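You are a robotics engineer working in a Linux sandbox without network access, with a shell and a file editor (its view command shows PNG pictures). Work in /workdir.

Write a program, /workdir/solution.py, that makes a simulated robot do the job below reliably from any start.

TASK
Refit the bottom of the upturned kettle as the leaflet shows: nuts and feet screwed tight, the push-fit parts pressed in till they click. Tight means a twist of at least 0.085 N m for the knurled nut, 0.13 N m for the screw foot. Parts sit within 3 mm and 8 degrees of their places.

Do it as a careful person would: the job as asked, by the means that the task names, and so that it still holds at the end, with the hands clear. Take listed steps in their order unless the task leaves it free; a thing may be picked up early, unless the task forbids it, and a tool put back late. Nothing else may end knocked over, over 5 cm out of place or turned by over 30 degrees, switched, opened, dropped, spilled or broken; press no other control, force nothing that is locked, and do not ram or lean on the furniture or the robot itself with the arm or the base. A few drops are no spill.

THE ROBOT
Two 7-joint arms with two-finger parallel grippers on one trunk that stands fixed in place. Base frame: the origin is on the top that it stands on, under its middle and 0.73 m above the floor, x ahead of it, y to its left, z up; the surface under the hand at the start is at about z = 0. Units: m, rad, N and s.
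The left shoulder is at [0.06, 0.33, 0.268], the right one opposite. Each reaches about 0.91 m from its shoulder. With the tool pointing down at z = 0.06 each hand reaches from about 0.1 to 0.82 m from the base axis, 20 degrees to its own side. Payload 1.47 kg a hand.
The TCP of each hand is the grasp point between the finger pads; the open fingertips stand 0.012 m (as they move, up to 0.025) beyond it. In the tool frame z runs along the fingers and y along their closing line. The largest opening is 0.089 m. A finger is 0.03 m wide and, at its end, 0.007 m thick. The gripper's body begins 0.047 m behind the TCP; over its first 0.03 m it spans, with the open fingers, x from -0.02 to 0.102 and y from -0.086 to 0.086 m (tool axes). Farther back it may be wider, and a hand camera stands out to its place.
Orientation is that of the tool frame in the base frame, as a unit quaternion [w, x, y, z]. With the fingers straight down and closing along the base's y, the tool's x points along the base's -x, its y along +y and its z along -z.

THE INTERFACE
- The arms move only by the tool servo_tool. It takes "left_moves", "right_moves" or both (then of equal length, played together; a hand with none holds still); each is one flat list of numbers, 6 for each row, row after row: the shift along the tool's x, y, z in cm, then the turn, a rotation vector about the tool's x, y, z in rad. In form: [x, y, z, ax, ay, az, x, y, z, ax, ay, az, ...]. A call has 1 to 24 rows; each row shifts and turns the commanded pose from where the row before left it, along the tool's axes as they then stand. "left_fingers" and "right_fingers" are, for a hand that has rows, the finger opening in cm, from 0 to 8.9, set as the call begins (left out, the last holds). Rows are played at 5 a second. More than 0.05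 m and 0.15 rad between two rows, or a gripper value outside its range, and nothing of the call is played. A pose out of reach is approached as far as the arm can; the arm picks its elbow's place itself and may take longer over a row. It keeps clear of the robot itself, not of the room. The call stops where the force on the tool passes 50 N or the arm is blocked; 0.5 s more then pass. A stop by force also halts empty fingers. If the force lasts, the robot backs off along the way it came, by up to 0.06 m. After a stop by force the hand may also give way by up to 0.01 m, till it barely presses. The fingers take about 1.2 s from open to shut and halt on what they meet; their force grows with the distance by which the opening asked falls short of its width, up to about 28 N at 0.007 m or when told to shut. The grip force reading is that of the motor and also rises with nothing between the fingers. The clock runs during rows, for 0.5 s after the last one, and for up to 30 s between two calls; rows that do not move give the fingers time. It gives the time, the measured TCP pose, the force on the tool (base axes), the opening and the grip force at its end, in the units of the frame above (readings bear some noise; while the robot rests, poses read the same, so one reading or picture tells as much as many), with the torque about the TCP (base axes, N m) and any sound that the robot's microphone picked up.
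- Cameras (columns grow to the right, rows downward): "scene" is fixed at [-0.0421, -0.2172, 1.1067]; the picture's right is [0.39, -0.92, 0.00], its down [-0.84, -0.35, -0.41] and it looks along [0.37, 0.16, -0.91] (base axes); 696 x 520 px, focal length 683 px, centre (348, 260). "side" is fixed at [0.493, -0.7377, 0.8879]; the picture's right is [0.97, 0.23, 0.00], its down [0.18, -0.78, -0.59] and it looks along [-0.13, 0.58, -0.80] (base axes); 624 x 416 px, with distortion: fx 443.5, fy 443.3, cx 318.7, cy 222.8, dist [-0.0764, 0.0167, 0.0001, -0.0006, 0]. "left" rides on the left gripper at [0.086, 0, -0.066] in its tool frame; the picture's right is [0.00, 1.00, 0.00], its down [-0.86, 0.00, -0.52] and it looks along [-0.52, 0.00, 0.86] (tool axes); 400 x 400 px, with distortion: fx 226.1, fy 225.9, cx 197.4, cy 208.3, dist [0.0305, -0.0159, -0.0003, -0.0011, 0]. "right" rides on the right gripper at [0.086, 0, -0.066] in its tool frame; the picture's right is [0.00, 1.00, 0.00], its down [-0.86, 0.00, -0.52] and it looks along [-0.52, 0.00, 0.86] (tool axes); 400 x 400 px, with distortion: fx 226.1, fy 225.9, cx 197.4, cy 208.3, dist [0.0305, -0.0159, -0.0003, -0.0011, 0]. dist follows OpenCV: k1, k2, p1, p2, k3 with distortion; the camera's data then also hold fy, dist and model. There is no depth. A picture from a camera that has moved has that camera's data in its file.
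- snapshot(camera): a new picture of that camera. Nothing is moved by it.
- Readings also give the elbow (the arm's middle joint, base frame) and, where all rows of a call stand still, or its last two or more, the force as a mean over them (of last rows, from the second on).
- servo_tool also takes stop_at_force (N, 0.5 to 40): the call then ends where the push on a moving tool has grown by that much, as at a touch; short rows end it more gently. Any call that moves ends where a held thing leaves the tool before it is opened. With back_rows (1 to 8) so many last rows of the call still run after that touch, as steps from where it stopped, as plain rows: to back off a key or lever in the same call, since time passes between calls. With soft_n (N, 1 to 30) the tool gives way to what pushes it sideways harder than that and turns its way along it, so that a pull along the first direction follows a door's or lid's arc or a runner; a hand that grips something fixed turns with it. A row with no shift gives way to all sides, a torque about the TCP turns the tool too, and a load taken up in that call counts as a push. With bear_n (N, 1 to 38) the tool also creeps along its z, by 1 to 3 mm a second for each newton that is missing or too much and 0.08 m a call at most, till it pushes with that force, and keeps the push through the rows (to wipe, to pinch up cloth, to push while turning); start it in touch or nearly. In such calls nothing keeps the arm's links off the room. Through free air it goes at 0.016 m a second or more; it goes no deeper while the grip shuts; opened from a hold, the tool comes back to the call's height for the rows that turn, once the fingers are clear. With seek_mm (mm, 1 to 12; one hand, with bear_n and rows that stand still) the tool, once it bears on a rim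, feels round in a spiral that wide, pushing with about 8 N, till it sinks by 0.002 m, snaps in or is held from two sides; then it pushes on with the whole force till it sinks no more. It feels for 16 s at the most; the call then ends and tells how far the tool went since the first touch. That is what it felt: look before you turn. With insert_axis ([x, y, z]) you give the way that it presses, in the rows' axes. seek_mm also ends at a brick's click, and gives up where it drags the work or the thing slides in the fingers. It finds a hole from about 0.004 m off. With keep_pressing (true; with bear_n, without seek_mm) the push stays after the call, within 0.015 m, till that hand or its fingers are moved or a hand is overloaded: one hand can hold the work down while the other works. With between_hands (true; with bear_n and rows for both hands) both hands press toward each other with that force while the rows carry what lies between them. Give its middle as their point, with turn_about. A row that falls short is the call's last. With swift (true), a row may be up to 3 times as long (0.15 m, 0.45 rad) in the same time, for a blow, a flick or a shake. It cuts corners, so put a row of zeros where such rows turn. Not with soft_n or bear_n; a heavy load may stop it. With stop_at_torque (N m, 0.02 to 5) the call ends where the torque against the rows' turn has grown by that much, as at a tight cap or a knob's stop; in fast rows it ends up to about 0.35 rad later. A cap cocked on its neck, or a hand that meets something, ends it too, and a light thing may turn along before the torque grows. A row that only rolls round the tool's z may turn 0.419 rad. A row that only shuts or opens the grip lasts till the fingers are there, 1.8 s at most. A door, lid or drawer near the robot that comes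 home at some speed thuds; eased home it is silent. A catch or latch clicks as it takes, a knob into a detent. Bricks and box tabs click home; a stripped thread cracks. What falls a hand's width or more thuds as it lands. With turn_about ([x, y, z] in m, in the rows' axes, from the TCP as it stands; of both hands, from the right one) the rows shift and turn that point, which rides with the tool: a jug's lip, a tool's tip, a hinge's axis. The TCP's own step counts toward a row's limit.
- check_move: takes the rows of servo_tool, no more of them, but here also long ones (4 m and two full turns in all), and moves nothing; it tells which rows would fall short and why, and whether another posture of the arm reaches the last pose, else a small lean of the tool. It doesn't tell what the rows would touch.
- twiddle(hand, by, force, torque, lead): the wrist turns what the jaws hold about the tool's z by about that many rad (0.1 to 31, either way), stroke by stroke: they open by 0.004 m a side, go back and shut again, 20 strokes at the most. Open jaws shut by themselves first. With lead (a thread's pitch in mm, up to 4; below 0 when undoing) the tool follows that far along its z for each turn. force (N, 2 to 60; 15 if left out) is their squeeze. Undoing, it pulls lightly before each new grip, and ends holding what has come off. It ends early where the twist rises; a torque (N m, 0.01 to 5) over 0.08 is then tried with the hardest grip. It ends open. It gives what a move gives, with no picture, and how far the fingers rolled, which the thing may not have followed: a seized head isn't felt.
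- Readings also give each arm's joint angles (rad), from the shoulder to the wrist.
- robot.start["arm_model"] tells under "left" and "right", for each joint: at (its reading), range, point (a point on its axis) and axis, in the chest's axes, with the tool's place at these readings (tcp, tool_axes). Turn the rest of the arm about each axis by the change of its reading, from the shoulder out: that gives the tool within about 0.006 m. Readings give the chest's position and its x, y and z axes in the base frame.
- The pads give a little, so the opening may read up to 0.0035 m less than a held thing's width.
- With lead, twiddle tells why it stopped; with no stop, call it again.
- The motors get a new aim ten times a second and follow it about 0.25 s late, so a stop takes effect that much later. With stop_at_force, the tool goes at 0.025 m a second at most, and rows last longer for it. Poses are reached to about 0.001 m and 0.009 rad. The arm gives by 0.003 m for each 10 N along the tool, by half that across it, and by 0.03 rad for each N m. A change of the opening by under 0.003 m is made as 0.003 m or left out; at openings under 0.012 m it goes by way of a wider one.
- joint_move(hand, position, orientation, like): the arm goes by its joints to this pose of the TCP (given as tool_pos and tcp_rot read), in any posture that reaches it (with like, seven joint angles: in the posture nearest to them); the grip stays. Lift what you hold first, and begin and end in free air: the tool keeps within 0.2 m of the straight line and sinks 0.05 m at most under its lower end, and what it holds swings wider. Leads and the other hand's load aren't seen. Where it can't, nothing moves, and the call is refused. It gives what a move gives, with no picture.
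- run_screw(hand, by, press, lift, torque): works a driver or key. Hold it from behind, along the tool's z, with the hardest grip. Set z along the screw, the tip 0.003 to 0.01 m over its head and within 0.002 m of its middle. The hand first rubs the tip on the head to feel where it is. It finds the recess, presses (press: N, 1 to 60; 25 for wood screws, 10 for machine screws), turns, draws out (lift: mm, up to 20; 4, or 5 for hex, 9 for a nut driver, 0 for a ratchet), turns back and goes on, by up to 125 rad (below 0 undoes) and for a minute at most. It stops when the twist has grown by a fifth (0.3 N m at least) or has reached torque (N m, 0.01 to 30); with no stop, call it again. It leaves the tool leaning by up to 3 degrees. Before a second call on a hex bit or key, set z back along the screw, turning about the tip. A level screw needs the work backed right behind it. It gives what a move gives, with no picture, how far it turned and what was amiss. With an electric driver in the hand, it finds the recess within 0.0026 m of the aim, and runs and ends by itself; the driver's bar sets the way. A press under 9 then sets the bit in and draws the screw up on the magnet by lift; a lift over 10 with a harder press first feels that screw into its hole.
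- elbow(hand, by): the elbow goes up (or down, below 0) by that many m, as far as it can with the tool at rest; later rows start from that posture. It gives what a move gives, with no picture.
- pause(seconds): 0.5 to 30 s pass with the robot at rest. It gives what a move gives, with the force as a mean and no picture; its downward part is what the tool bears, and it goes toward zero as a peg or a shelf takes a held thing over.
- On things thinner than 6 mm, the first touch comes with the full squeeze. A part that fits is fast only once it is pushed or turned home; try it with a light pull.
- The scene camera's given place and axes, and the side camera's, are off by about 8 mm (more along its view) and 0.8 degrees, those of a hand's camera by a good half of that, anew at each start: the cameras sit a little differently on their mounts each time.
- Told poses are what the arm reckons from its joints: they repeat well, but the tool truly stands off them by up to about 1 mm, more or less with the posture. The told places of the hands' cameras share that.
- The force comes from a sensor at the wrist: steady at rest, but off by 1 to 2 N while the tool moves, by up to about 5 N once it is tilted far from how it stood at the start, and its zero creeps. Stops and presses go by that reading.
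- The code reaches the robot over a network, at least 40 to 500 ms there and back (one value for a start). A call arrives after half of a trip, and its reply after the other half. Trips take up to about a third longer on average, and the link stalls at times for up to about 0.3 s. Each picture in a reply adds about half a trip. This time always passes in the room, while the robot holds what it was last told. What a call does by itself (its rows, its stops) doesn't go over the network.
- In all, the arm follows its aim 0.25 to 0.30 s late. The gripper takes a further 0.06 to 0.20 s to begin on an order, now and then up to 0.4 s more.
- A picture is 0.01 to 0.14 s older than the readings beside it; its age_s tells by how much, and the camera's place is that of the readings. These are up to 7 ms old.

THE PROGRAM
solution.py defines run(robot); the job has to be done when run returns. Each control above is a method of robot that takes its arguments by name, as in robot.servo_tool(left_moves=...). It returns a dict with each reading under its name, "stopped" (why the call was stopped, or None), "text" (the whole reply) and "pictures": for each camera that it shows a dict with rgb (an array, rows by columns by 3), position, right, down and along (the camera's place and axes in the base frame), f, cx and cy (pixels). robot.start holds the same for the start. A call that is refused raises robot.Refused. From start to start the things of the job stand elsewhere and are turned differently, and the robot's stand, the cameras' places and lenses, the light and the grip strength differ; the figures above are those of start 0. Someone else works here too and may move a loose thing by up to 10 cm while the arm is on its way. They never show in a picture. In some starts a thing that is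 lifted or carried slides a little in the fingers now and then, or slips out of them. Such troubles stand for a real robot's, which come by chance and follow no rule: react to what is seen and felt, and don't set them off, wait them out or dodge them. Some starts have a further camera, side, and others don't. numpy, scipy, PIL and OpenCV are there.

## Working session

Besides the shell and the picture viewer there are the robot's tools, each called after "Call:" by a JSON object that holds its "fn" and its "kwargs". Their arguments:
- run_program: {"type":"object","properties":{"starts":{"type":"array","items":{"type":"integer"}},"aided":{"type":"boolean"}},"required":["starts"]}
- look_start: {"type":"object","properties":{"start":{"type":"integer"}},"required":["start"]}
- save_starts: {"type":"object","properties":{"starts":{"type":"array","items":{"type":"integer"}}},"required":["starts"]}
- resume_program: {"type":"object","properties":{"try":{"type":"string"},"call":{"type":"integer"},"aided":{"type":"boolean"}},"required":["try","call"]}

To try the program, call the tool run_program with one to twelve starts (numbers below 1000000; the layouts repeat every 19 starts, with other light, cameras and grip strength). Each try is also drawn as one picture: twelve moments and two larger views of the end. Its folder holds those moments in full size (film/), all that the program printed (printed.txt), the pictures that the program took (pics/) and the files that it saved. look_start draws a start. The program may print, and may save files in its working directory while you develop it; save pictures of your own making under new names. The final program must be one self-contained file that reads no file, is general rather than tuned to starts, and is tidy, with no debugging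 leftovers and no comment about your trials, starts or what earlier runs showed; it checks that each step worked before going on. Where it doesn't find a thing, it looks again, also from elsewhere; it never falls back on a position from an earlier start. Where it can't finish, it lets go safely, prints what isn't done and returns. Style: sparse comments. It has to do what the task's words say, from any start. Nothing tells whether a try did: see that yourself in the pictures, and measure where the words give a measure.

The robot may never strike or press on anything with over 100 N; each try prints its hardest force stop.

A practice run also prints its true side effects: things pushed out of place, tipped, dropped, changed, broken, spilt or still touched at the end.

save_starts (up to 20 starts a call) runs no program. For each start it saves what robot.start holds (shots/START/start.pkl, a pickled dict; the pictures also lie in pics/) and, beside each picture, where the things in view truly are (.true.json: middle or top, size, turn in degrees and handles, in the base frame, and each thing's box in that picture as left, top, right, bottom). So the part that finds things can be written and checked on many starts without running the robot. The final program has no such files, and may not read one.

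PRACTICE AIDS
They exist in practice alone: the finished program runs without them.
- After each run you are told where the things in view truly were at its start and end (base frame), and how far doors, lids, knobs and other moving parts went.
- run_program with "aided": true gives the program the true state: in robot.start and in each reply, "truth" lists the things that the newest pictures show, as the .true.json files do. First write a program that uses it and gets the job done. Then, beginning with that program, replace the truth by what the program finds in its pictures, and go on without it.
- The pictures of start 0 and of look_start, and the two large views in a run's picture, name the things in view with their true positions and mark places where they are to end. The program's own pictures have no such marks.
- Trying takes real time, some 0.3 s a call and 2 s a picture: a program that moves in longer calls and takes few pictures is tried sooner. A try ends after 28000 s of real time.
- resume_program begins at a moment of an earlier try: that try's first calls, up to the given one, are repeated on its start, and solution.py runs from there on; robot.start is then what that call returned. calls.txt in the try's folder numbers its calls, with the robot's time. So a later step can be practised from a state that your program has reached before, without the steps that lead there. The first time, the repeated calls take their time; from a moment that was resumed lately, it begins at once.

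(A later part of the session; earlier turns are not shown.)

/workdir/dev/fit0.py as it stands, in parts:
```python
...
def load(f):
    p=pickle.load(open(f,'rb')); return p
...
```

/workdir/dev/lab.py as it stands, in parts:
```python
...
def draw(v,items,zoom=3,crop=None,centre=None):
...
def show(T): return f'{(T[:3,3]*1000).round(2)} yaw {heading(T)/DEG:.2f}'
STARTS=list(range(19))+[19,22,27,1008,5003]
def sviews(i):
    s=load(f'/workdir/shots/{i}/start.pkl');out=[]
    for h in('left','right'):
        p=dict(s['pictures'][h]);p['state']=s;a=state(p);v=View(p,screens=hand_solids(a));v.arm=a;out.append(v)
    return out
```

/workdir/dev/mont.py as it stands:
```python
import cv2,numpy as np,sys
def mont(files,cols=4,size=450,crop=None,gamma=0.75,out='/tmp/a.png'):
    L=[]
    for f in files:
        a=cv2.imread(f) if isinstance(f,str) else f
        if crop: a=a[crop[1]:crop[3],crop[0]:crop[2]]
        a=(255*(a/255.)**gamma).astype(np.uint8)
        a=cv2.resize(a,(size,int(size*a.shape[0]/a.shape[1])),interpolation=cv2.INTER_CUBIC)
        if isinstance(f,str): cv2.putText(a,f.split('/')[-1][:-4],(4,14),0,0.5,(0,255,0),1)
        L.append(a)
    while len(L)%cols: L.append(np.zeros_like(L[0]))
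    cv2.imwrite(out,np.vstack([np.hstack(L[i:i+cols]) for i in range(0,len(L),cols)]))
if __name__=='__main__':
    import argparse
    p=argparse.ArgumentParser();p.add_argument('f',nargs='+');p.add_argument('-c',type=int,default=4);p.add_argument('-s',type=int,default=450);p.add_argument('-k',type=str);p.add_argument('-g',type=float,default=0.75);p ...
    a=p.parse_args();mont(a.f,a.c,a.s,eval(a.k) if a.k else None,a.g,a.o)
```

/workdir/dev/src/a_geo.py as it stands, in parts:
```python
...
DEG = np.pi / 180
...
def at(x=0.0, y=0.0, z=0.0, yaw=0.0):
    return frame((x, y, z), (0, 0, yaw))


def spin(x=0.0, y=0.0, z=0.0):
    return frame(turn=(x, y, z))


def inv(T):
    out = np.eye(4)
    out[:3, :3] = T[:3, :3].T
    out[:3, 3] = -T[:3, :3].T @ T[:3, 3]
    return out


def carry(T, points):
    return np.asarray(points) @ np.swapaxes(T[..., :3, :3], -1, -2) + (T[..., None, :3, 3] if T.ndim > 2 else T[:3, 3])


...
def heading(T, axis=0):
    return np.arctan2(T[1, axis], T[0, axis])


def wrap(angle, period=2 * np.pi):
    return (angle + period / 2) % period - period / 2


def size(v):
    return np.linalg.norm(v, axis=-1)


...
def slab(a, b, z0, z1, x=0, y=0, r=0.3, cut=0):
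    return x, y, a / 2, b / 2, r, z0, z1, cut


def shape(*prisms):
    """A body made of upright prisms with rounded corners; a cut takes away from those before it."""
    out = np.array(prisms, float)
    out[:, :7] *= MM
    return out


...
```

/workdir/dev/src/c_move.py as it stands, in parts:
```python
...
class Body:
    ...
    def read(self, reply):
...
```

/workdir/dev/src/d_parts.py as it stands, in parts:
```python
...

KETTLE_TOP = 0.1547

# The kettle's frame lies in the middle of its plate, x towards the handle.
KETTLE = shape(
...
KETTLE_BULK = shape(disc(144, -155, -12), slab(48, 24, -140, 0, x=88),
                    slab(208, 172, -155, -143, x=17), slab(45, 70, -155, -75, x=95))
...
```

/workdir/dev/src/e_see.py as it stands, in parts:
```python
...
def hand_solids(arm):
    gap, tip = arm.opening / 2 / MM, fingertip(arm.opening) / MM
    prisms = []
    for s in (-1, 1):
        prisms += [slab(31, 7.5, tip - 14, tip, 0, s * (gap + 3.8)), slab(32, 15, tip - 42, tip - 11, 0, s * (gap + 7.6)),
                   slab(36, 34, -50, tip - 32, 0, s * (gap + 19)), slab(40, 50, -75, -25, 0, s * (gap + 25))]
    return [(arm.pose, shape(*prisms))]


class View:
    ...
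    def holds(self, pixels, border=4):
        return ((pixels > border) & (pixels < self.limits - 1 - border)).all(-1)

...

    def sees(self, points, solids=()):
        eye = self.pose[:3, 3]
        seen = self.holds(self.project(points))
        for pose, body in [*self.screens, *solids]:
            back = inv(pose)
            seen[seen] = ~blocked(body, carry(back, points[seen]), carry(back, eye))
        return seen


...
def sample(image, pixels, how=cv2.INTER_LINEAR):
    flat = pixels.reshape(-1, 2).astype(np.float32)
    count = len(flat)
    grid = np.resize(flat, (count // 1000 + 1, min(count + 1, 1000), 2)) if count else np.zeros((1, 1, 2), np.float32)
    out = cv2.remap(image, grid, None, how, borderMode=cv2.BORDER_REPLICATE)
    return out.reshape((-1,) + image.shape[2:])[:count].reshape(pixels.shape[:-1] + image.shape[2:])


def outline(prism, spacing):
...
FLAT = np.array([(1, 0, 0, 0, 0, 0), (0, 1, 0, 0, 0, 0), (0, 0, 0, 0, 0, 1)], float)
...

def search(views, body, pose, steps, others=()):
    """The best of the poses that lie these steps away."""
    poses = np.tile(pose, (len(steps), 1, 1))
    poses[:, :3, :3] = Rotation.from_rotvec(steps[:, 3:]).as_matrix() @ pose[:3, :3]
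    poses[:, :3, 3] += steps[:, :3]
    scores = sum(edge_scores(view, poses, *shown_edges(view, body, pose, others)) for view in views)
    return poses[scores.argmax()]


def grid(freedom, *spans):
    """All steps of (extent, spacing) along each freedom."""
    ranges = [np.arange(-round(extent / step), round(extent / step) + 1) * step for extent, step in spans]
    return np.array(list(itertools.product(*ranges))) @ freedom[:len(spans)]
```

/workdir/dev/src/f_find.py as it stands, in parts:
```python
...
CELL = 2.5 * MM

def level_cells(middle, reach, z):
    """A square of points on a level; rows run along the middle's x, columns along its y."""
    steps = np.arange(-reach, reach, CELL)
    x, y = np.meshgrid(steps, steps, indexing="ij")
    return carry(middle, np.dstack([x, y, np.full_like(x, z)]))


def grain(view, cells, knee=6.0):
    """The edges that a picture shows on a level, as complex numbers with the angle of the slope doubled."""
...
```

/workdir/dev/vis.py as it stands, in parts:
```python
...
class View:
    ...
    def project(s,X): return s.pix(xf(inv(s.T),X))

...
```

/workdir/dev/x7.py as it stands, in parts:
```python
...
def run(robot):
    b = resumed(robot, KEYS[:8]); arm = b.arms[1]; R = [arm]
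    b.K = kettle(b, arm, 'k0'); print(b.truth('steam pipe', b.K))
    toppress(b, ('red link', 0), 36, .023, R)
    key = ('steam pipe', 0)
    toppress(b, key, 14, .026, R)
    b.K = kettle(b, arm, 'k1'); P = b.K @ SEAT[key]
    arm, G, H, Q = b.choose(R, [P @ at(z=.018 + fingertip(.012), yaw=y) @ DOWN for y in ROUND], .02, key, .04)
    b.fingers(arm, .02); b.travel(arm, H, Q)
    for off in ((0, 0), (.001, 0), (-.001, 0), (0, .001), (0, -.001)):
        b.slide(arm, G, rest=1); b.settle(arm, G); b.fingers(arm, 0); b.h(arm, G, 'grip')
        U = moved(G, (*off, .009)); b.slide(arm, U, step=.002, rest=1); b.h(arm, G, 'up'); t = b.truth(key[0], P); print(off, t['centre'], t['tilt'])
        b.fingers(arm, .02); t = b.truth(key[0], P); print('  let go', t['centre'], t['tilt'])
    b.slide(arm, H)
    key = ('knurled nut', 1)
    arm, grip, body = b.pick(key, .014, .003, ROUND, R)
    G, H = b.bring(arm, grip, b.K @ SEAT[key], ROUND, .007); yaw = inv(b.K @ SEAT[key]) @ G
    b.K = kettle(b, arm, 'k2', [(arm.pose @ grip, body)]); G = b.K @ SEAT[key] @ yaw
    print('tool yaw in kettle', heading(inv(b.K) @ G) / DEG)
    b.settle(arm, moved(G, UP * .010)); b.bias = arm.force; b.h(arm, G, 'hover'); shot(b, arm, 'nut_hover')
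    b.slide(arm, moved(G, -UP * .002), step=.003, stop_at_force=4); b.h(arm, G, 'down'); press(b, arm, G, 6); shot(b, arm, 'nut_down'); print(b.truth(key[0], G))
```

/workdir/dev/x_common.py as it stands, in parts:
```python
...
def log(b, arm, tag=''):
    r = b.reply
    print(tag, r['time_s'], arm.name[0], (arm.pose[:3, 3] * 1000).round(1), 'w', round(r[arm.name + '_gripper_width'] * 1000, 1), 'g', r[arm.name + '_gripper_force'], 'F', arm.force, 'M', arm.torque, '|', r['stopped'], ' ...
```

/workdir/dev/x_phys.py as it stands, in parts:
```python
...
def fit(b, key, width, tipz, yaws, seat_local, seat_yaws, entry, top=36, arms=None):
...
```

```bash
cd /workdir && python3 - <<'E'
import sys; sys.path.insert(0,'dev')
from mont import mont
fs=[]
for i in (0,3,8,14,15,18):
    fs+= [f'shots/{i}/pics/000_left.png',f'shots/{i}/pics/000_right.png']
mont(fs,cols=4,size=400,gamma=1)
E
python3 - <<'E'
import pickle
s=pickle.load(open('/workdir/shots/0/start.pkl','rb'))
print(s.keys()); print({k:v for k,v in s['pictures']['left'].items() if k!='rgb'})
E
```

```text
dict_keys(['stopped', 'text', 'time_s', 'left_tool_pos', 'left_tcp_rot', 'left_ft_force', 'left_torque', 'left_gripper_width', 'left_gripper_force', 'left_joint angles', 'left_elbow', 'right_tool_pos', 'right_tcp_rot', 'right_ft_force', 'right_torque', 'right_gripper_width', 'right_gripper_force', 'right_joint angles', 'right_elbow', 'chest position', 'chest axes', 'pictures', 'arm_model'])
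{'position': array([0.2516, 0.1969, 0.4132]), 'right': array([ 3.0e-04,  1.0e+00, -1.1e-03]), 'down': array([8.556e-01, 3.000e-04, 5.176e-01]), 'along': array([ 0.5176, -0.0011, -0.8556]), 'f': 226.1, 'cx': 197.4, 'cy': 208.3, 'fy': 225.9, 'dist': array([ 0.0305, -0.0159, -0.0003, -0.0011,  0.    ]), 'model': 'radial', 'age_s': 0.111}
```

View /tmp/a.png

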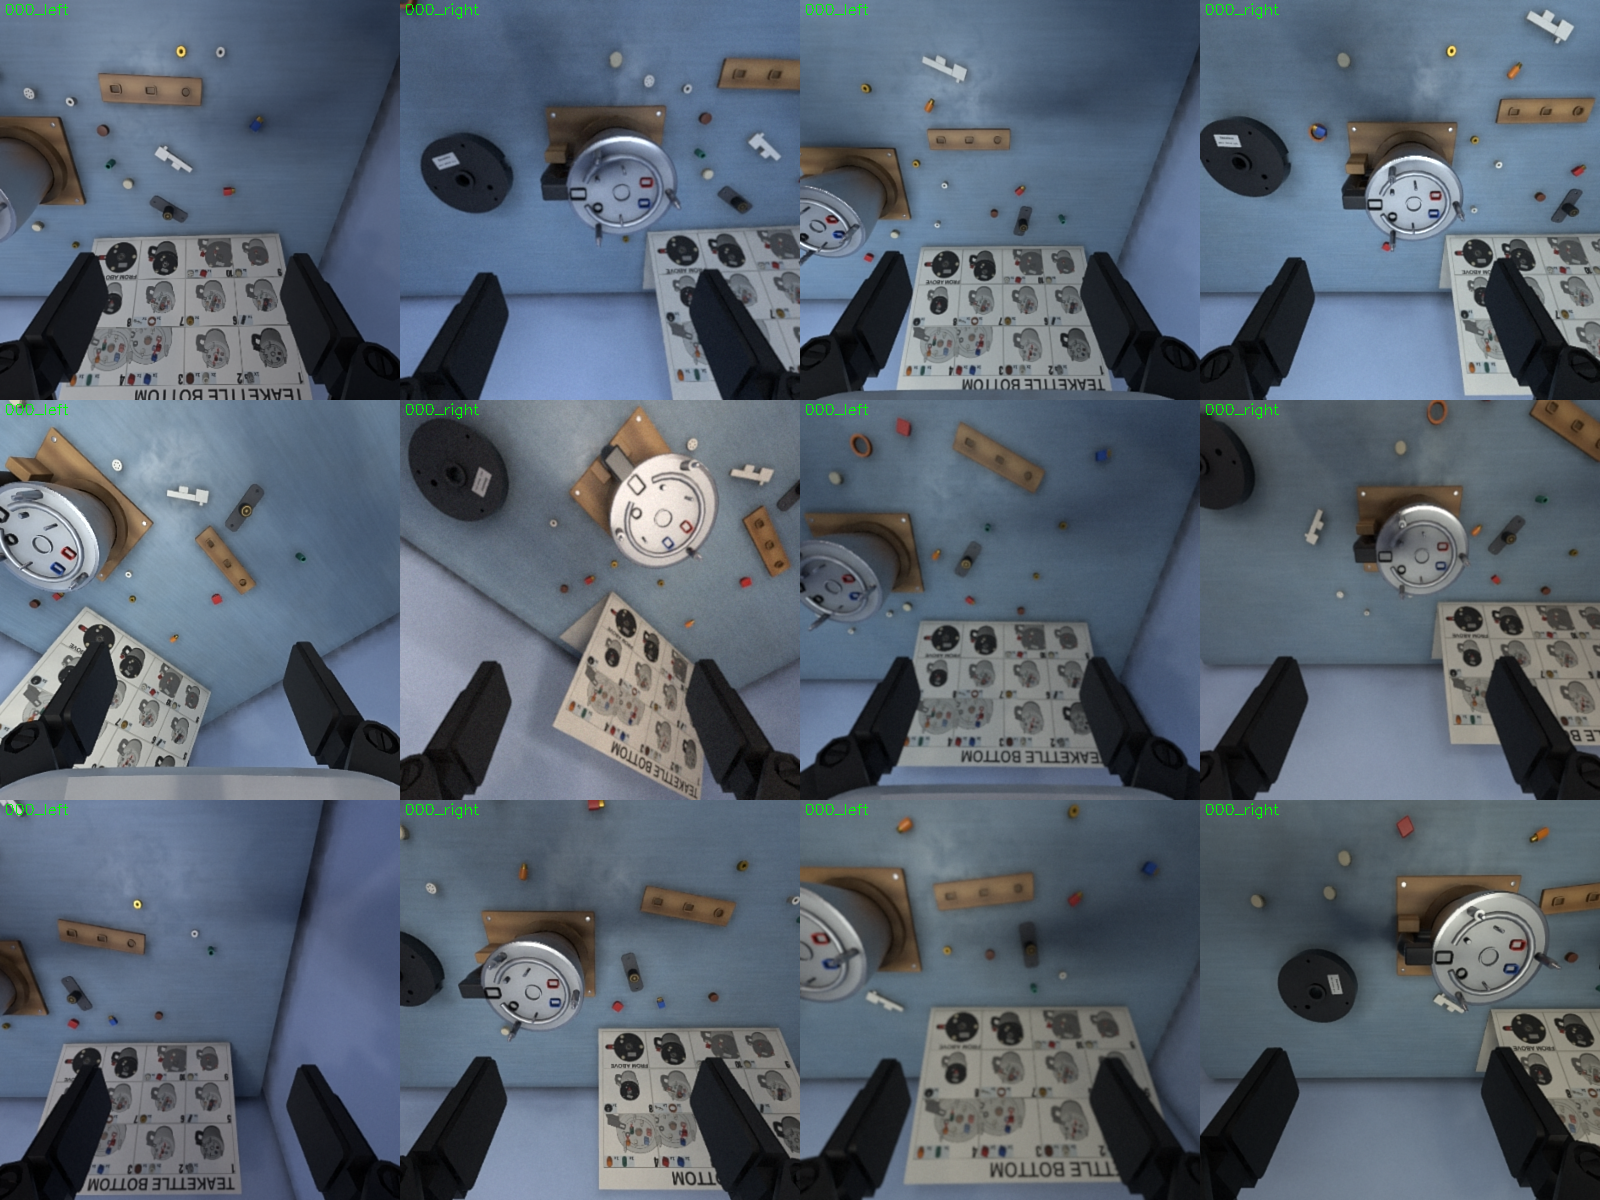

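View /workdir/shots/0/pics/000_scene.png

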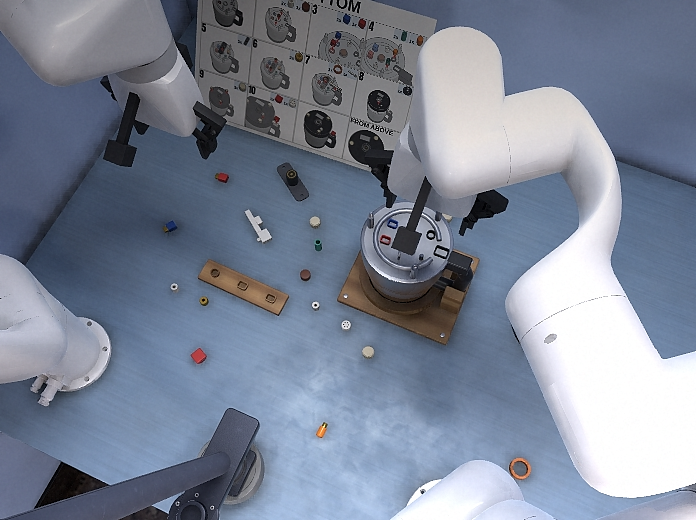

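```bash
cd /workdir && python3 - <<'E'
import json,glob
t=json.load(open('shots/0/pics/000_left.true.json'))
print(type(t)); 
L=t if isinstance(t,list) else t.get('things',t)
for o in (L if isinstance(L,list) else [L]): print(o)
import collections
z=collections.defaultdict(set)
for f in glob.glob('shots/*/pics/*.true.json'):
    t=json.load(open(f)); L=t if isinstance(t,list) else t.get('things',t)
    for o in L: z[o['name']].add(tuple(o.get('foot_top_z',())))
for k,v in z.items(): print(k,sorted(v)[:8])
E
```

```text
<class 'dict'>
{'name': 'thermal cut-out', 'centre': [0.341, 0.034, 0.007], 'size': [0.018, 0.018, 0.013], 'yaw': 96.0, 'tilt': 0, 'foot_top_z': [0.0, 0.013], 'box': [96, 124, 110, 136]}
{'name': 'kettle control', 'centre': [0.505, 0.136, 0.015], 'size': [0.028, 0.086, 0.029], 'yaw': -36.0, 'tilt': 0, 'foot_top_z': [0.0, 0.029], 'box': [149, 196, 188, 223]}
{'name': 'ceramic spacer', 'centre': [0.23, 0.23, 0.007], 'size': [0.012, 0.012, 0.014], 'yaw': 144.0, 'tilt': 0, 'foot_top_z': [0.0, 0.014], 'box': [216, 47, 224, 57]}
{'name': 'ceramic spacer', 'centre': [0.296, -0.007, 0.007], 'size': [0.012, 0.012, 0.014], 'yaw': 106.0, 'tilt': 0, 'foot_top_z': [0.0, 0.014], 'box': [66, 97, 78, 106]}
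{'name': 'steam pipe', 'centre': [0.4, 0.036, 0.013], 'size': [0.012, 0.012, 0.026], 'yaw': -5.0, 'tilt': 0, 'foot_top_z': [0.0, 0.026], 'box': [104, 158, 116, 170]}
{'name': 'coupler seal', 'centre': [0.18, -0.408, 0.006], 'size': [0.031, 0.031, 0.011], 'yaw': -16.0, 'tilt': 0, 'foot_top_z': [0.0, 0.011]}
{'name': 'bottom cover', 'centre': [0.434, -0.388, 0.022], 'size': [0.147, 0.147, 0.044], 'yaw': 106.0, 'tilt': 0, 'foot_top_z': [0.0, 0.045]}
{'name': 'knurled nut', 'centre': [0.601, -0.087, 0.006], 'size': [0.014, 0.014, 0.011], 'yaw': -82.0, 'tilt': 0, 'foot_top_z': [0.0, 0.011], 'box': [72, 241, 80, 249]}
{'name': 'knurled nut', 'centre': [0.229, 0.173, 0.006], 'size': [0.014, 0.014, 0.011], 'yaw': 2.0, 'tilt': 0, 'foot_top_z': [0.0, 0.011], 'box': [176, 45, 186, 58]}
{'name': 'red link', 'centre': [0.459, 0.261, 0.006], 'size': [0.014, 0.012, 0.023], 'yaw': 6.0, 'tilt': 90, 'foot_top_z': [0.0, 0.012], 'box': [223, 186, 235, 196]}
{'name': 'blue link', 'centre': [0.329, 0.298, 0.006], 'size': [0.014, 0.012, 0.023], 'yaw': 57.0, 'tilt': 90, 'foot_top_z': [0.0, 0.012], 'box': [249, 116, 263, 132]}
{'name': 'pilot light', 'centre': [0.111, -0.103, 0.006], 'size': [0.012, 0.012, 0.024], 'yaw': 177.0, 'tilt': 91, 'foot_top_z': [0.0, 0.012]}
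{'name': 'switch arm', 'centre': [0.394, 0.155, 0.005], 'size': [0.072, 0.01, 0.025], 'yaw': -126.0, 'tilt': 90, 'foot_top_z': [0.0, 0.01], 'box': [154, 145, 192, 172]}
{'name': 'switch paddle', 'centre': [0.14, 0.134, 0.006], 'size': [0.02, 0.02, 0.012], 'yaw': 155.0, 'tilt': 0, 'foot_top_z': [0.0, 0.012]}
{'name': 'screw foot', 'centre': [0.442, 0.061, 0.007], 'size': [0.019, 0.019, 0.014], 'yaw': 136.0, 'tilt': 0, 'foot_top_z': [0.0, 0.015], 'box': [123, 178, 134, 189]}
{'name': 'screw foot', 'centre': [0.546, -0.153, 0.007], 'size': [0.019, 0.019, 0.014], 'yaw': -35.0, 'tilt': 0, 'foot_top_z': [0.0, 0.015], 'box': [32, 221, 44, 231]}
thermal cut-out [(0.0, 0.013)]
kettle control [(0.0, 0.029)]
ceramic spacer [(0.0, 0.014)]
steam pipe [(0.0, 0.026)]
coupler seal [(0.0, 0.011)]
bottom cover [(0.0, 0.045)]
knurled nut [(0.0, 0.011)]
red link [(0.0, 0.012)]
blue link [(0.0, 0.012), (0.0, 0.022), (0.011, 0.023)]
pilot light [(-0.002, 0.014), (-0.002, 0.023), (0.0, 0.012)]
switch arm [(0.0, 0.01)]
switch paddle [(0.0, 0.012)]
screw foot [(0.0, 0.015)]
```

```bash
cd /workdir && python3 - <<'E'
import re
p='dev/src/e_see.py'; s=open(p).read()
s=s.replace('''    return [(arm.pose, shape(*prisms))]
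''','''    return [(arm.pose, shape(*prisms, slab(76, 100, -60, -47)))]
''')
s=s.replace('''    def sees(self, points, solids=()):''','''    def shadow(self, solids, margin=0):
        """The pixels that solids cover."""
        mask = np.zeros(self.rgb.shape[:2], np.uint8)
        for pose, body in solids:
            back = inv(self.pose) @ pose
            for prism in body[body[:, 7] == 0]:
                rim = outline(prism, max(prism[2:4]) / 4)[0]
                local = carry(back, np.vstack([np.c_[rim, np.full(len(rim), z)] for z in np.linspace(*prism[5:7], 4)]))
                local = local[local[:, 2] > 0.3 * size(local)]
                if len(local) > 2:
                    cv2.fillConvexPoly(mask, cv2.convexHull(np.int32(16 * self.pixels(local))), 1, shift=4)
        return cv2.dilate(mask, np.ones((2 * margin + 1,) * 2, np.uint8)) > 0

    def sees(self, points, solids=()):''')
open(p,'w').write(s)
E
cat >> dev/src/f_find.py <<'E'


def spot_leaflet(views, kettle):
    """The pose of the leaflet's lower edge, from where the pictures are less blue than the table."""
    along, across = np.meshgrid(np.linspace(0.01, 0.29, 8), np.linspace(-0.205, 0.205, 11))
    face = np.c_[0 * along.ravel(), across.ravel(), along.ravel()]
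    rim = np.array([(0, side * 0.225, z) for side in (-1, 1) for z in along[0]])
    points = np.vstack([carry(LEAFLET_LEAN, np.vstack([face, rim])), [(-0.01, y, 0) for y in across[:, 0]]])
    weights = np.r_[np.ones(len(face)), np.full(len(points) - len(face), -2)]
    maps = []
    for view in views:
        light = np.log(cv2.GaussianBlur(view.rgb, (0, 0), 1.5) + 6)
        warmth = light @ np.float32([0.5, 0.5, -1])
        clear = ~view.shadow(view.screens, 22) & ~view.shadow([(kettle, KETTLE_BULK)], 10)
        maps.append(np.clip((warmth - np.percentile(warmth[clear], 35)) / 0.12 - 1.2, -1, 1) * clear)
    pose = at(0.5)
    for spans in ((0.35, 0.025), (0.5, 0.025), (1.3, 0.1)), ((0.03, 0.006),) * 2 + ((0.12, 0.025),), ((0.008, 0.002),) * 2 + ((0.03, 0.008),):
        poses = stepped(pose, grid(FLAT, *spans))
        scores = 0
        for view, warm in zip(views, maps):
            pixels = view.pixels(carry(inv(view.pose) @ poses, points))
            scores = scores + (sample(np.float32(warm), pixels) * view.holds(pixels)) @ weights
        pose = poses[scores.argmax()]
    return pose, scores.max()
E
python3 - <<'E'
p='/workdir/dev/src/e_see.py'; s=open(p).read()
s=s.replace('''def search(views, body, pose, steps, others=()):
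    """The best of the poses that lie these steps away."""
    poses = np.tile(pose, (len(steps), 1, 1))
    poses[:, :3, :3] = Rotation.from_rotvec(steps[:, 3:]).as_matrix() @ pose[:3, :3]
    poses[:, :3, 3] += steps[:, :3]
''','''def stepped(pose, steps):
    poses = np.tile(pose, (len(steps), 1, 1))
    poses[:, :3, :3] = Rotation.from_rotvec(steps[:, 3:]).as_matrix() @ pose[:3, :3]
    poses[:, :3, 3] += steps[:, :3]
    return poses


def search(views, body, pose, steps, others=()):
    """The best of the poses that lie these steps away."""
    poses = stepped(pose, steps)
''')
open(p,'w').write(s)
p='/workdir/dev/src/d_parts.py'; s=open(p).read()
s=s.replace('''KETTLE_TOP = 0.1547
''','''KETTLE_TOP = 0.1547
LEAFLET_LEAN = spin(y=29 * DEG)
''')
open(p,'w').write(s)
E
cat > dev/t12.py <<'E'
from lab import *
K=load('/workdir/dev/ket.pkl'); print(type(K))
ims=[];out={}
for i in STARTS:
    vs=sviews(i);k=K[i] if isinstance(K,dict) else K[STARTS.index(i)]
    if isinstance(k,tuple):k=k[0]
    t=time.time();L,sc=spot_leaflet(vs,k);out[i]=L
    print(i,show(L),round(sc,1),round(time.time()-t,2),'in kettle',(carry(inv(k),L[:3,3])*1000).round(), round(wrap(heading(L)-heading(k))/DEG,1))
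    im=draw(vs[0],[(L@LEAFLET_LEAN,shape(slab(1,430,0,305,r=.1)))],zoom=1);ims.append(im)
pickle.dump(out,open('/workdir/dev/leaf.pkl','wb'))
mont(ims,cols=6,size=300,gamma=1)
E
cd dev && python3 t12.py
```

```text
<class 'dict'>
0 [569. 156.   0.] yaw -0.97 83.6 1.42 in kettle [-275.  163. -161.] 88.1
1 [613. 256.   0.] yaw -63.03 62.5 0.84 in kettle [-313.  178. -140.] 23.4
2 [560. 305.   0.] yaw -2.35 100.0 1.12 in kettle [-324.  152. -155.] 87.7
3 [619. 207.   0.] yaw -0.97 86.3 0.95 in kettle [-277.  159. -150.] 89.2
4 [565. 275.   0.] yaw 3.84 109.2 1.2 in kettle [-294.  163. -160.] 93.3
5 [602. 258.   0.] yaw 2.41 87.5 1.01 in kettle [-277.  137. -150.] 92.5
6 [614. 249.   0.] yaw 0.97 93.8 1.09 in kettle [-321.  159. -155.] 91.0
7 [575. 183.   0.] yaw -1.43 114.9 1.16 in kettle [-299.  169. -150.] 88.4
8 [668.  77.   0.] yaw -44.40 121.4 1.0 in kettle [-295.  163. -156.] 90.2
9 [575. 298.   0.] yaw -2.41 102.2 1.17 in kettle [-319.  165. -160.] 87.8
10 [612. 322.   0.] yaw 0.06 71.1 1.11 in kettle [-291.  152. -151.] 90.3
11 [650. 321.   0.] yaw -69.27 79.1 1.12 in kettle [-386.  189. -152.] 20.9
12 [608. 254.   0.] yaw 0.97 102.4 0.85 in kettle [-323.  151. -158.] 91.4
13 [654. 308.   0.] yaw -62.51 70.6 1.1 in kettle [-378.  209. -159.] 27.3
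14 [573. 200.   0.] yaw -0.46 134.1 1.07 in kettle [-269.  171. -152.] 89.4
15 [625. 229.   0.] yaw 0.92 130.2 1.21 in kettle [-298.  171. -157.] 91.0
16 [679.  81.   0.] yaw 68.30 76.5 1.09 in kettle [-145.  224. -153.] 157.7
17 [577. 102.   0.] yaw -1.43 102.1 1.26 in kettle [-213.  170. -156.] 88.2
18 [523. 227.   0.] yaw -0.92 100.7 1.02 in kettle [-300.  174. -157.] 89.0
19 [579. 171.   0.] yaw 3.32 111.8 1.35 in kettle [-287.  174. -159.] 93.2
22 [629. 229.   0.] yaw 0.46 96.7 1.33 in kettle [-300.  171. -155.] 90.4
27 [673.  75.   0.] yaw -44.40 108.1 0.96 in kettle [-300.  167. -153.] 90.6
1008 [612. 212.   0.] yaw 0.46 88.2 1.02 in kettle [-282.  155. -153.] 90.3
5003 [617. 231.   0.] yaw 1.95 86.7 0.91 in kettle [-304.  157. -155.] 92.1
```

View /tmp/a.png

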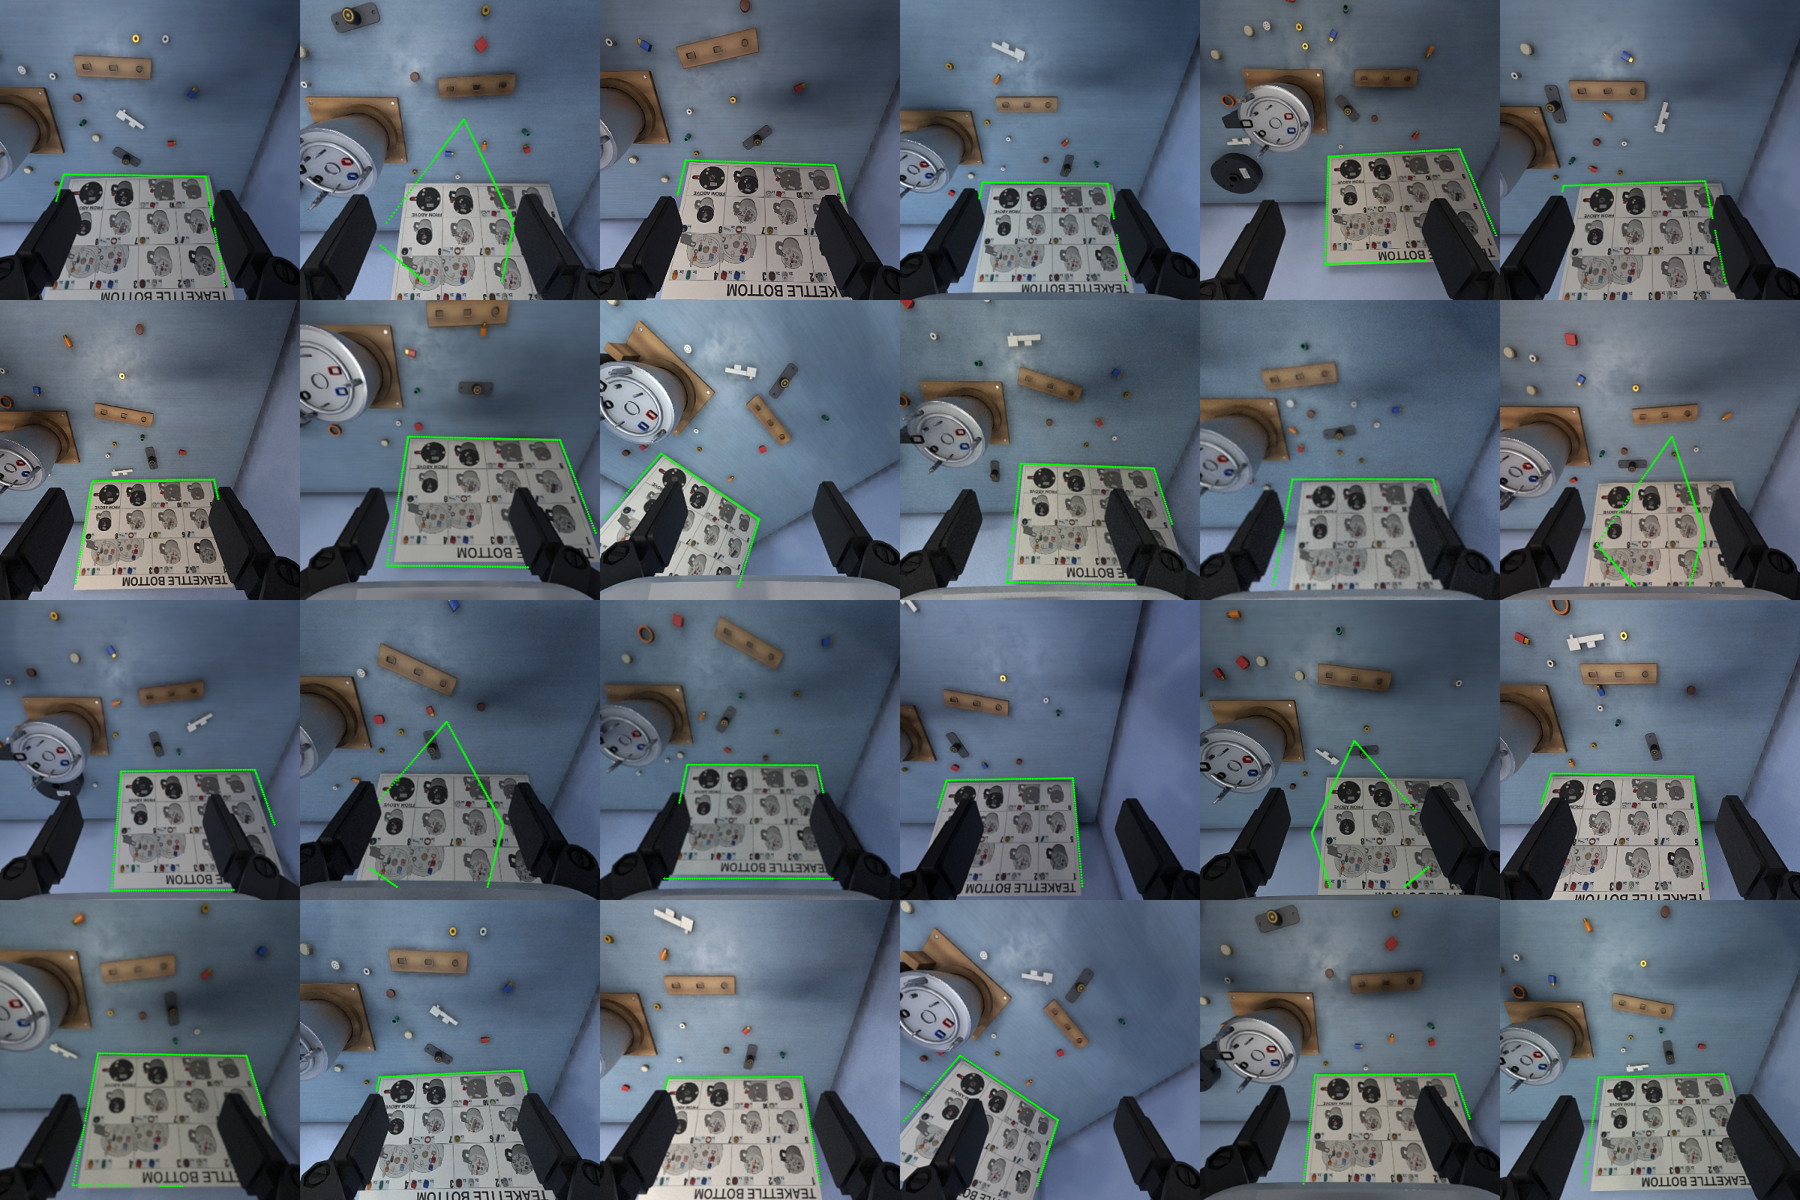

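```bash
cd /workdir && python3 - <<'E'
p='/workdir/dev/src/f_find.py'; s=open(p).read()
s=s[:s.index('def spot_leaflet')]
s+='''def spot_leaflet(views, kettle):
    """The pose of the leaflet's lower edge, from where the pictures are less blue than the table."""
    maps = []
    for view in views:
        warmth = np.log(cv2.GaussianBlur(view.rgb, (0, 0), 1.5) + 6) @ np.float32([0.5, 0.5, -1])
        clear = ~view.shadow(view.screens, 22) & ~view.shadow([(kettle, KETTLE_BULK)], 10)
        maps.append(np.float32(np.clip((warmth - np.percentile(warmth[clear], 30)) / 0.12 - 1.2, -1, 1) * clear))

    def best(pose, margin, count, *spans):
        up, across = np.linspace(margin, 0.305 - margin, 7), np.linspace(margin - 0.215, 0.215 - margin, 9)
        inside = carry(LEAFLET_LEAN, [(0, y, z) for y in across for z in up])
        beside = carry(LEAFLET_LEAN, [(0, side * (0.215 + margin), z) for side in (-1, 1) for z in up])
        points = np.vstack([inside, beside, [(-margin, y, 0) for y in across]])
        weights = np.where(np.arange(len(points)) < len(inside), 1, -2)
        poses, scores = stepped(pose, grid(FLAT, *spans)), 0
        for view, warm in zip(views, maps):
            pixels = view.pixels(carry(inv(view.pose) @ poses, points))
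            scores = scores + (sample(warm, pixels) * view.holds(pixels)) @ weights
        return [(scores[i], poses[i]) for i in np.argsort(-scores)[:count]]

    rough = best(at(0.55), 0.025, 12, (0.3, 0.03), (0.5, 0.03), (1.3, 0.1))
    closer = [best(pose, 0.01, 1, (0.024, 0.008), (0.024, 0.008), (0.09, 0.03))[0] for _, pose in rough]
    return best(max(closer, key=lambda fit: fit[0])[1], 0.005, 1, (0.009, 0.003), (0.012, 0.003), (0.03, 0.01))[0][1]


def spot_walls(views, leaflet, solids):
    """Poses of the feet of the walls behind and beside the leaflet, x pointing into the wall."""
    walls = []
    for side in (0, 1, -1):
        found = []
        for yaw in side * np.pi / 2 + np.arange(-3, 3.1, 0.5) * DEG:
            middle = leaflet @ at(yaw=yaw) @ at(0.45 if side else 0.3, -0.3 * -side)
            cells = level_cells(middle, 0.2, 0.0, 0.6)
            line = seen = 0
            for view in views:
                clear = view.clear_at(cells, solids)
                line, seen = line + (grain(view, cells, 2.5).real * clear).sum(1), seen + clear.sum(1)
            line = ndimage.uniform_filter1d(line, 5) / (ndimage.uniform_filter1d(seen * 1.0, 5) + 40)
            found.append((line.max(), middle @ at(line.argmax() * CELL - 0.2)))
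        walls.append(max(found, key=lambda wall: wall[0]))
    return walls
'''
s=s.replace('''def level_cells(middle, reach, z):
    """A square of points on a level; rows run along the middle's x, columns along its y."""
    steps = np.arange(-reach, reach, CELL)
    x, y = np.meshgrid(steps, steps, indexing="ij")
''','''def level_cells(middle, reach, z, width=0.5):
    """A field of points on a level; rows run along the middle's x, columns along its y."""
    x, y = np.meshgrid(np.arange(-reach, reach, CELL), np.arange(-width, width, CELL), indexing="ij")
''')
s=s.replace("clear = view.clear_at(cells, solids)","clear = sample(np.float32(~view.shadow(solids, 6) & ~view.shadow(view.screens, 22)), view.project(cells)) * view.holds(view.project(cells))")
open(p,'w').write(s)
E
cat > dev/t12.py <<'E'
from lab import *
K=load('/workdir/dev/ket.pkl')
ims=[];out={}
for i in STARTS:
    vs=sviews(i);k=K[i]
    if isinstance(k,tuple):k=k[0]
    t=time.time();L=spot_leaflet(vs,k);out[i]=L;t1=time.time()
    W=spot_walls(vs,L,[(k,KETTLE_BULK),(L@LEAFLET_LEAN,shape(slab(2,430,0,305)))])
    print(i,show(L),round(t1-t,2),round(time.time()-t1,2),[(round(s,2),round(-carry(inv(w),L[:3,3])[0],3),round(wrap(heading(w)-heading(L),np.pi/2)/DEG,1)) for s,w in W])
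    im=draw(vs[0],[(L@LEAFLET_LEAN,shape(slab(1,430,0,305,r=.1)))],zoom=1)
    for s,w in W:
        uv=vs[0].project(carry(w,[(0,y,0) for y in np.linspace(-.6,.6,60)]))
        for u in uv: cv2.circle(im,tuple(int(a) for a in np.clip(u,-99,999)),1,(0,0,255),-1)
    ims.append(im)
pickle.dump(out,open('/workdir/dev/leaf.pkl','wb'))
mont(ims,cols=6,size=300,gamma=1)
E
cd dev && python3 t12.py | sed 's/np.float64//g; s/np.float32//g'
```

```text
0 [572. 172.   0.] yaw 4.01 0.62 1.98 [((0.65), (0.227), (-3.0)), ((0.65), (0.348), (-3.0)), ((0.05), (0.638), (-0.5))]
1 [610. 267.   0.] yaw -60.16 0.71 1.76 [((0.13), (0.308), (-2.5)), ((0.0), (0.312), (-3.0)), ((0.23), (0.46), (-3.0))]
2 [561. 311.   0.] yaw -2.29 0.6 1.81 [((0.5), (0.23), (2.0)), ((0.6), (0.308), (2.5)), ((0.07), (0.518), (-3.0))]
3 [621. 188.   0.] yaw -0.57 0.62 1.84 [((0.66), (0.213), (0.5)), ((0.67), (0.372), (0.0)), ((0.14), (0.503), (-3.0))]
4 [566. 276.   0.] yaw 3.44 0.44 1.64 [((0.64), (0.22), (-3.0)), ((0.41), (0.32), (-3.0)), ((0.13), (0.445), (-3.0))]
5 [602. 251.   0.] yaw 1.72 0.41 1.6 [((0.67), (0.248), (-2.0)), ((0.65), (0.362), (-1.0)), ((0.06), (0.542), (-3.0))]
6 [612. 207.   0.] yaw 2.29 0.44 1.74 [((0.62), (0.225), (-2.5)), ((0.69), (0.358), (-1.5)), ((0.16), (0.495), (3.0))]
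7 [572. 191.   0.] yaw -0.57 0.56 1.84 [((0.71), (0.215), (0.5)), ((0.39), (0.313), (2.5)), ((0.11), (0.618), (-2.0))]
8 [670.  82.   0.] yaw -45.84 0.55 1.76 [((0.64), (0.26), (-1.0)), ((0.51), (0.305), (-2.5)), ((0.15), (0.64), (-3.0))]
9 [571. 303.   0.] yaw -1.15 0.59 1.8 [((0.61), (0.252), (0.5)), ((0.47), (0.3), (3.0)), ((0.18), (0.58), (-3.0))]
10 [618. 432.   0.] yaw -64.17 0.56 1.74 [((0.16), (0.173), (2.0)), ((0.0), (0.305), (-3.0)), ((0.16), (0.378), (2.5))]
11 [602. 192.   0.] yaw 1.72 0.51 1.61 [((0.7), (0.243), (-2.5)), ((0.59), (0.37), (-0.5)), ((0.07), (0.43), (1.5))]
12 [610. 256.   0.] yaw 1.15 0.53 1.59 [((0.68), (0.232), (-2.0)), ((0.53), (0.295), (0.5)), ((0.06), (0.488), (2.0))]
13 [615. 188.   0.] yaw -1.15 0.66 1.8 [((0.69), (0.218), (1.0)), ((0.56), (0.377), (2.0)), ((0.08), (0.52), (-3.0))]
14 [572. 202.   0.] yaw 0.57 0.36 1.58 [((0.62), (0.247), (-3.0)), ((0.65), (0.36), (-1.0)), ((0.08), (0.553), (3.0))]
15 [626. 237.   0.] yaw 0.57 0.46 1.65 [((0.54), (0.217), (-1.5)), ((0.74), (0.332), (-0.5)), ((0.19), (0.522), (3.0))]
16 [588. 289.   0.] yaw 2.29 0.42 1.65 [((0.67), (0.245), (-1.0)), ((0.42), (0.28), (1.0)), ((0.04), (0.578), (-3.0))]
17 [574. 102.   0.] yaw -1.72 0.45 1.65 [((0.56), (0.215), (1.5)), ((0.66), (0.415), (2.5)), ((0.19), (0.555), (0.0))]
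18 [520. 224.   0.] yaw -0.00 0.41 1.73 [((0.63), (0.218), (0.0)), ((0.49), (0.338), (-0.5)), ((0.03), (0.492), (3.0))]
19 [577. 175.   0.] yaw 2.86 0.48 1.73 [((0.65), (0.22), (-3.0)), ((0.6), (0.35), (-1.0)), ((0.13), (0.488), (-2.5))]
22 [629. 229.   0.] yaw 1.72 0.56 1.8 [((0.67), (0.212), (-1.5)), ((0.71), (0.34), (-1.5)), ((0.13), (0.535), (-3.0))]
27 [675.  76.   0.] yaw -45.26 0.55 1.95 [((0.66), (0.253), (-2.0)), ((0.52), (0.345), (1.5)), ((0.06), (0.305), (-2.0))]
1008 [607. 201.   0.] yaw 1.15 0.74 1.75 [((0.7), (0.23), (-0.5)), ((0.4), (0.342), (-1.0)), ((0.07), (0.49), (-3.0))]
5003 [616. 317.   0.] yaw -57.30 0.58 1.76 [((0.26), (0.19), (3.0)), ((0.0), (0.58), (3.0)), ((0.16), (0.633), (1.5))]
```

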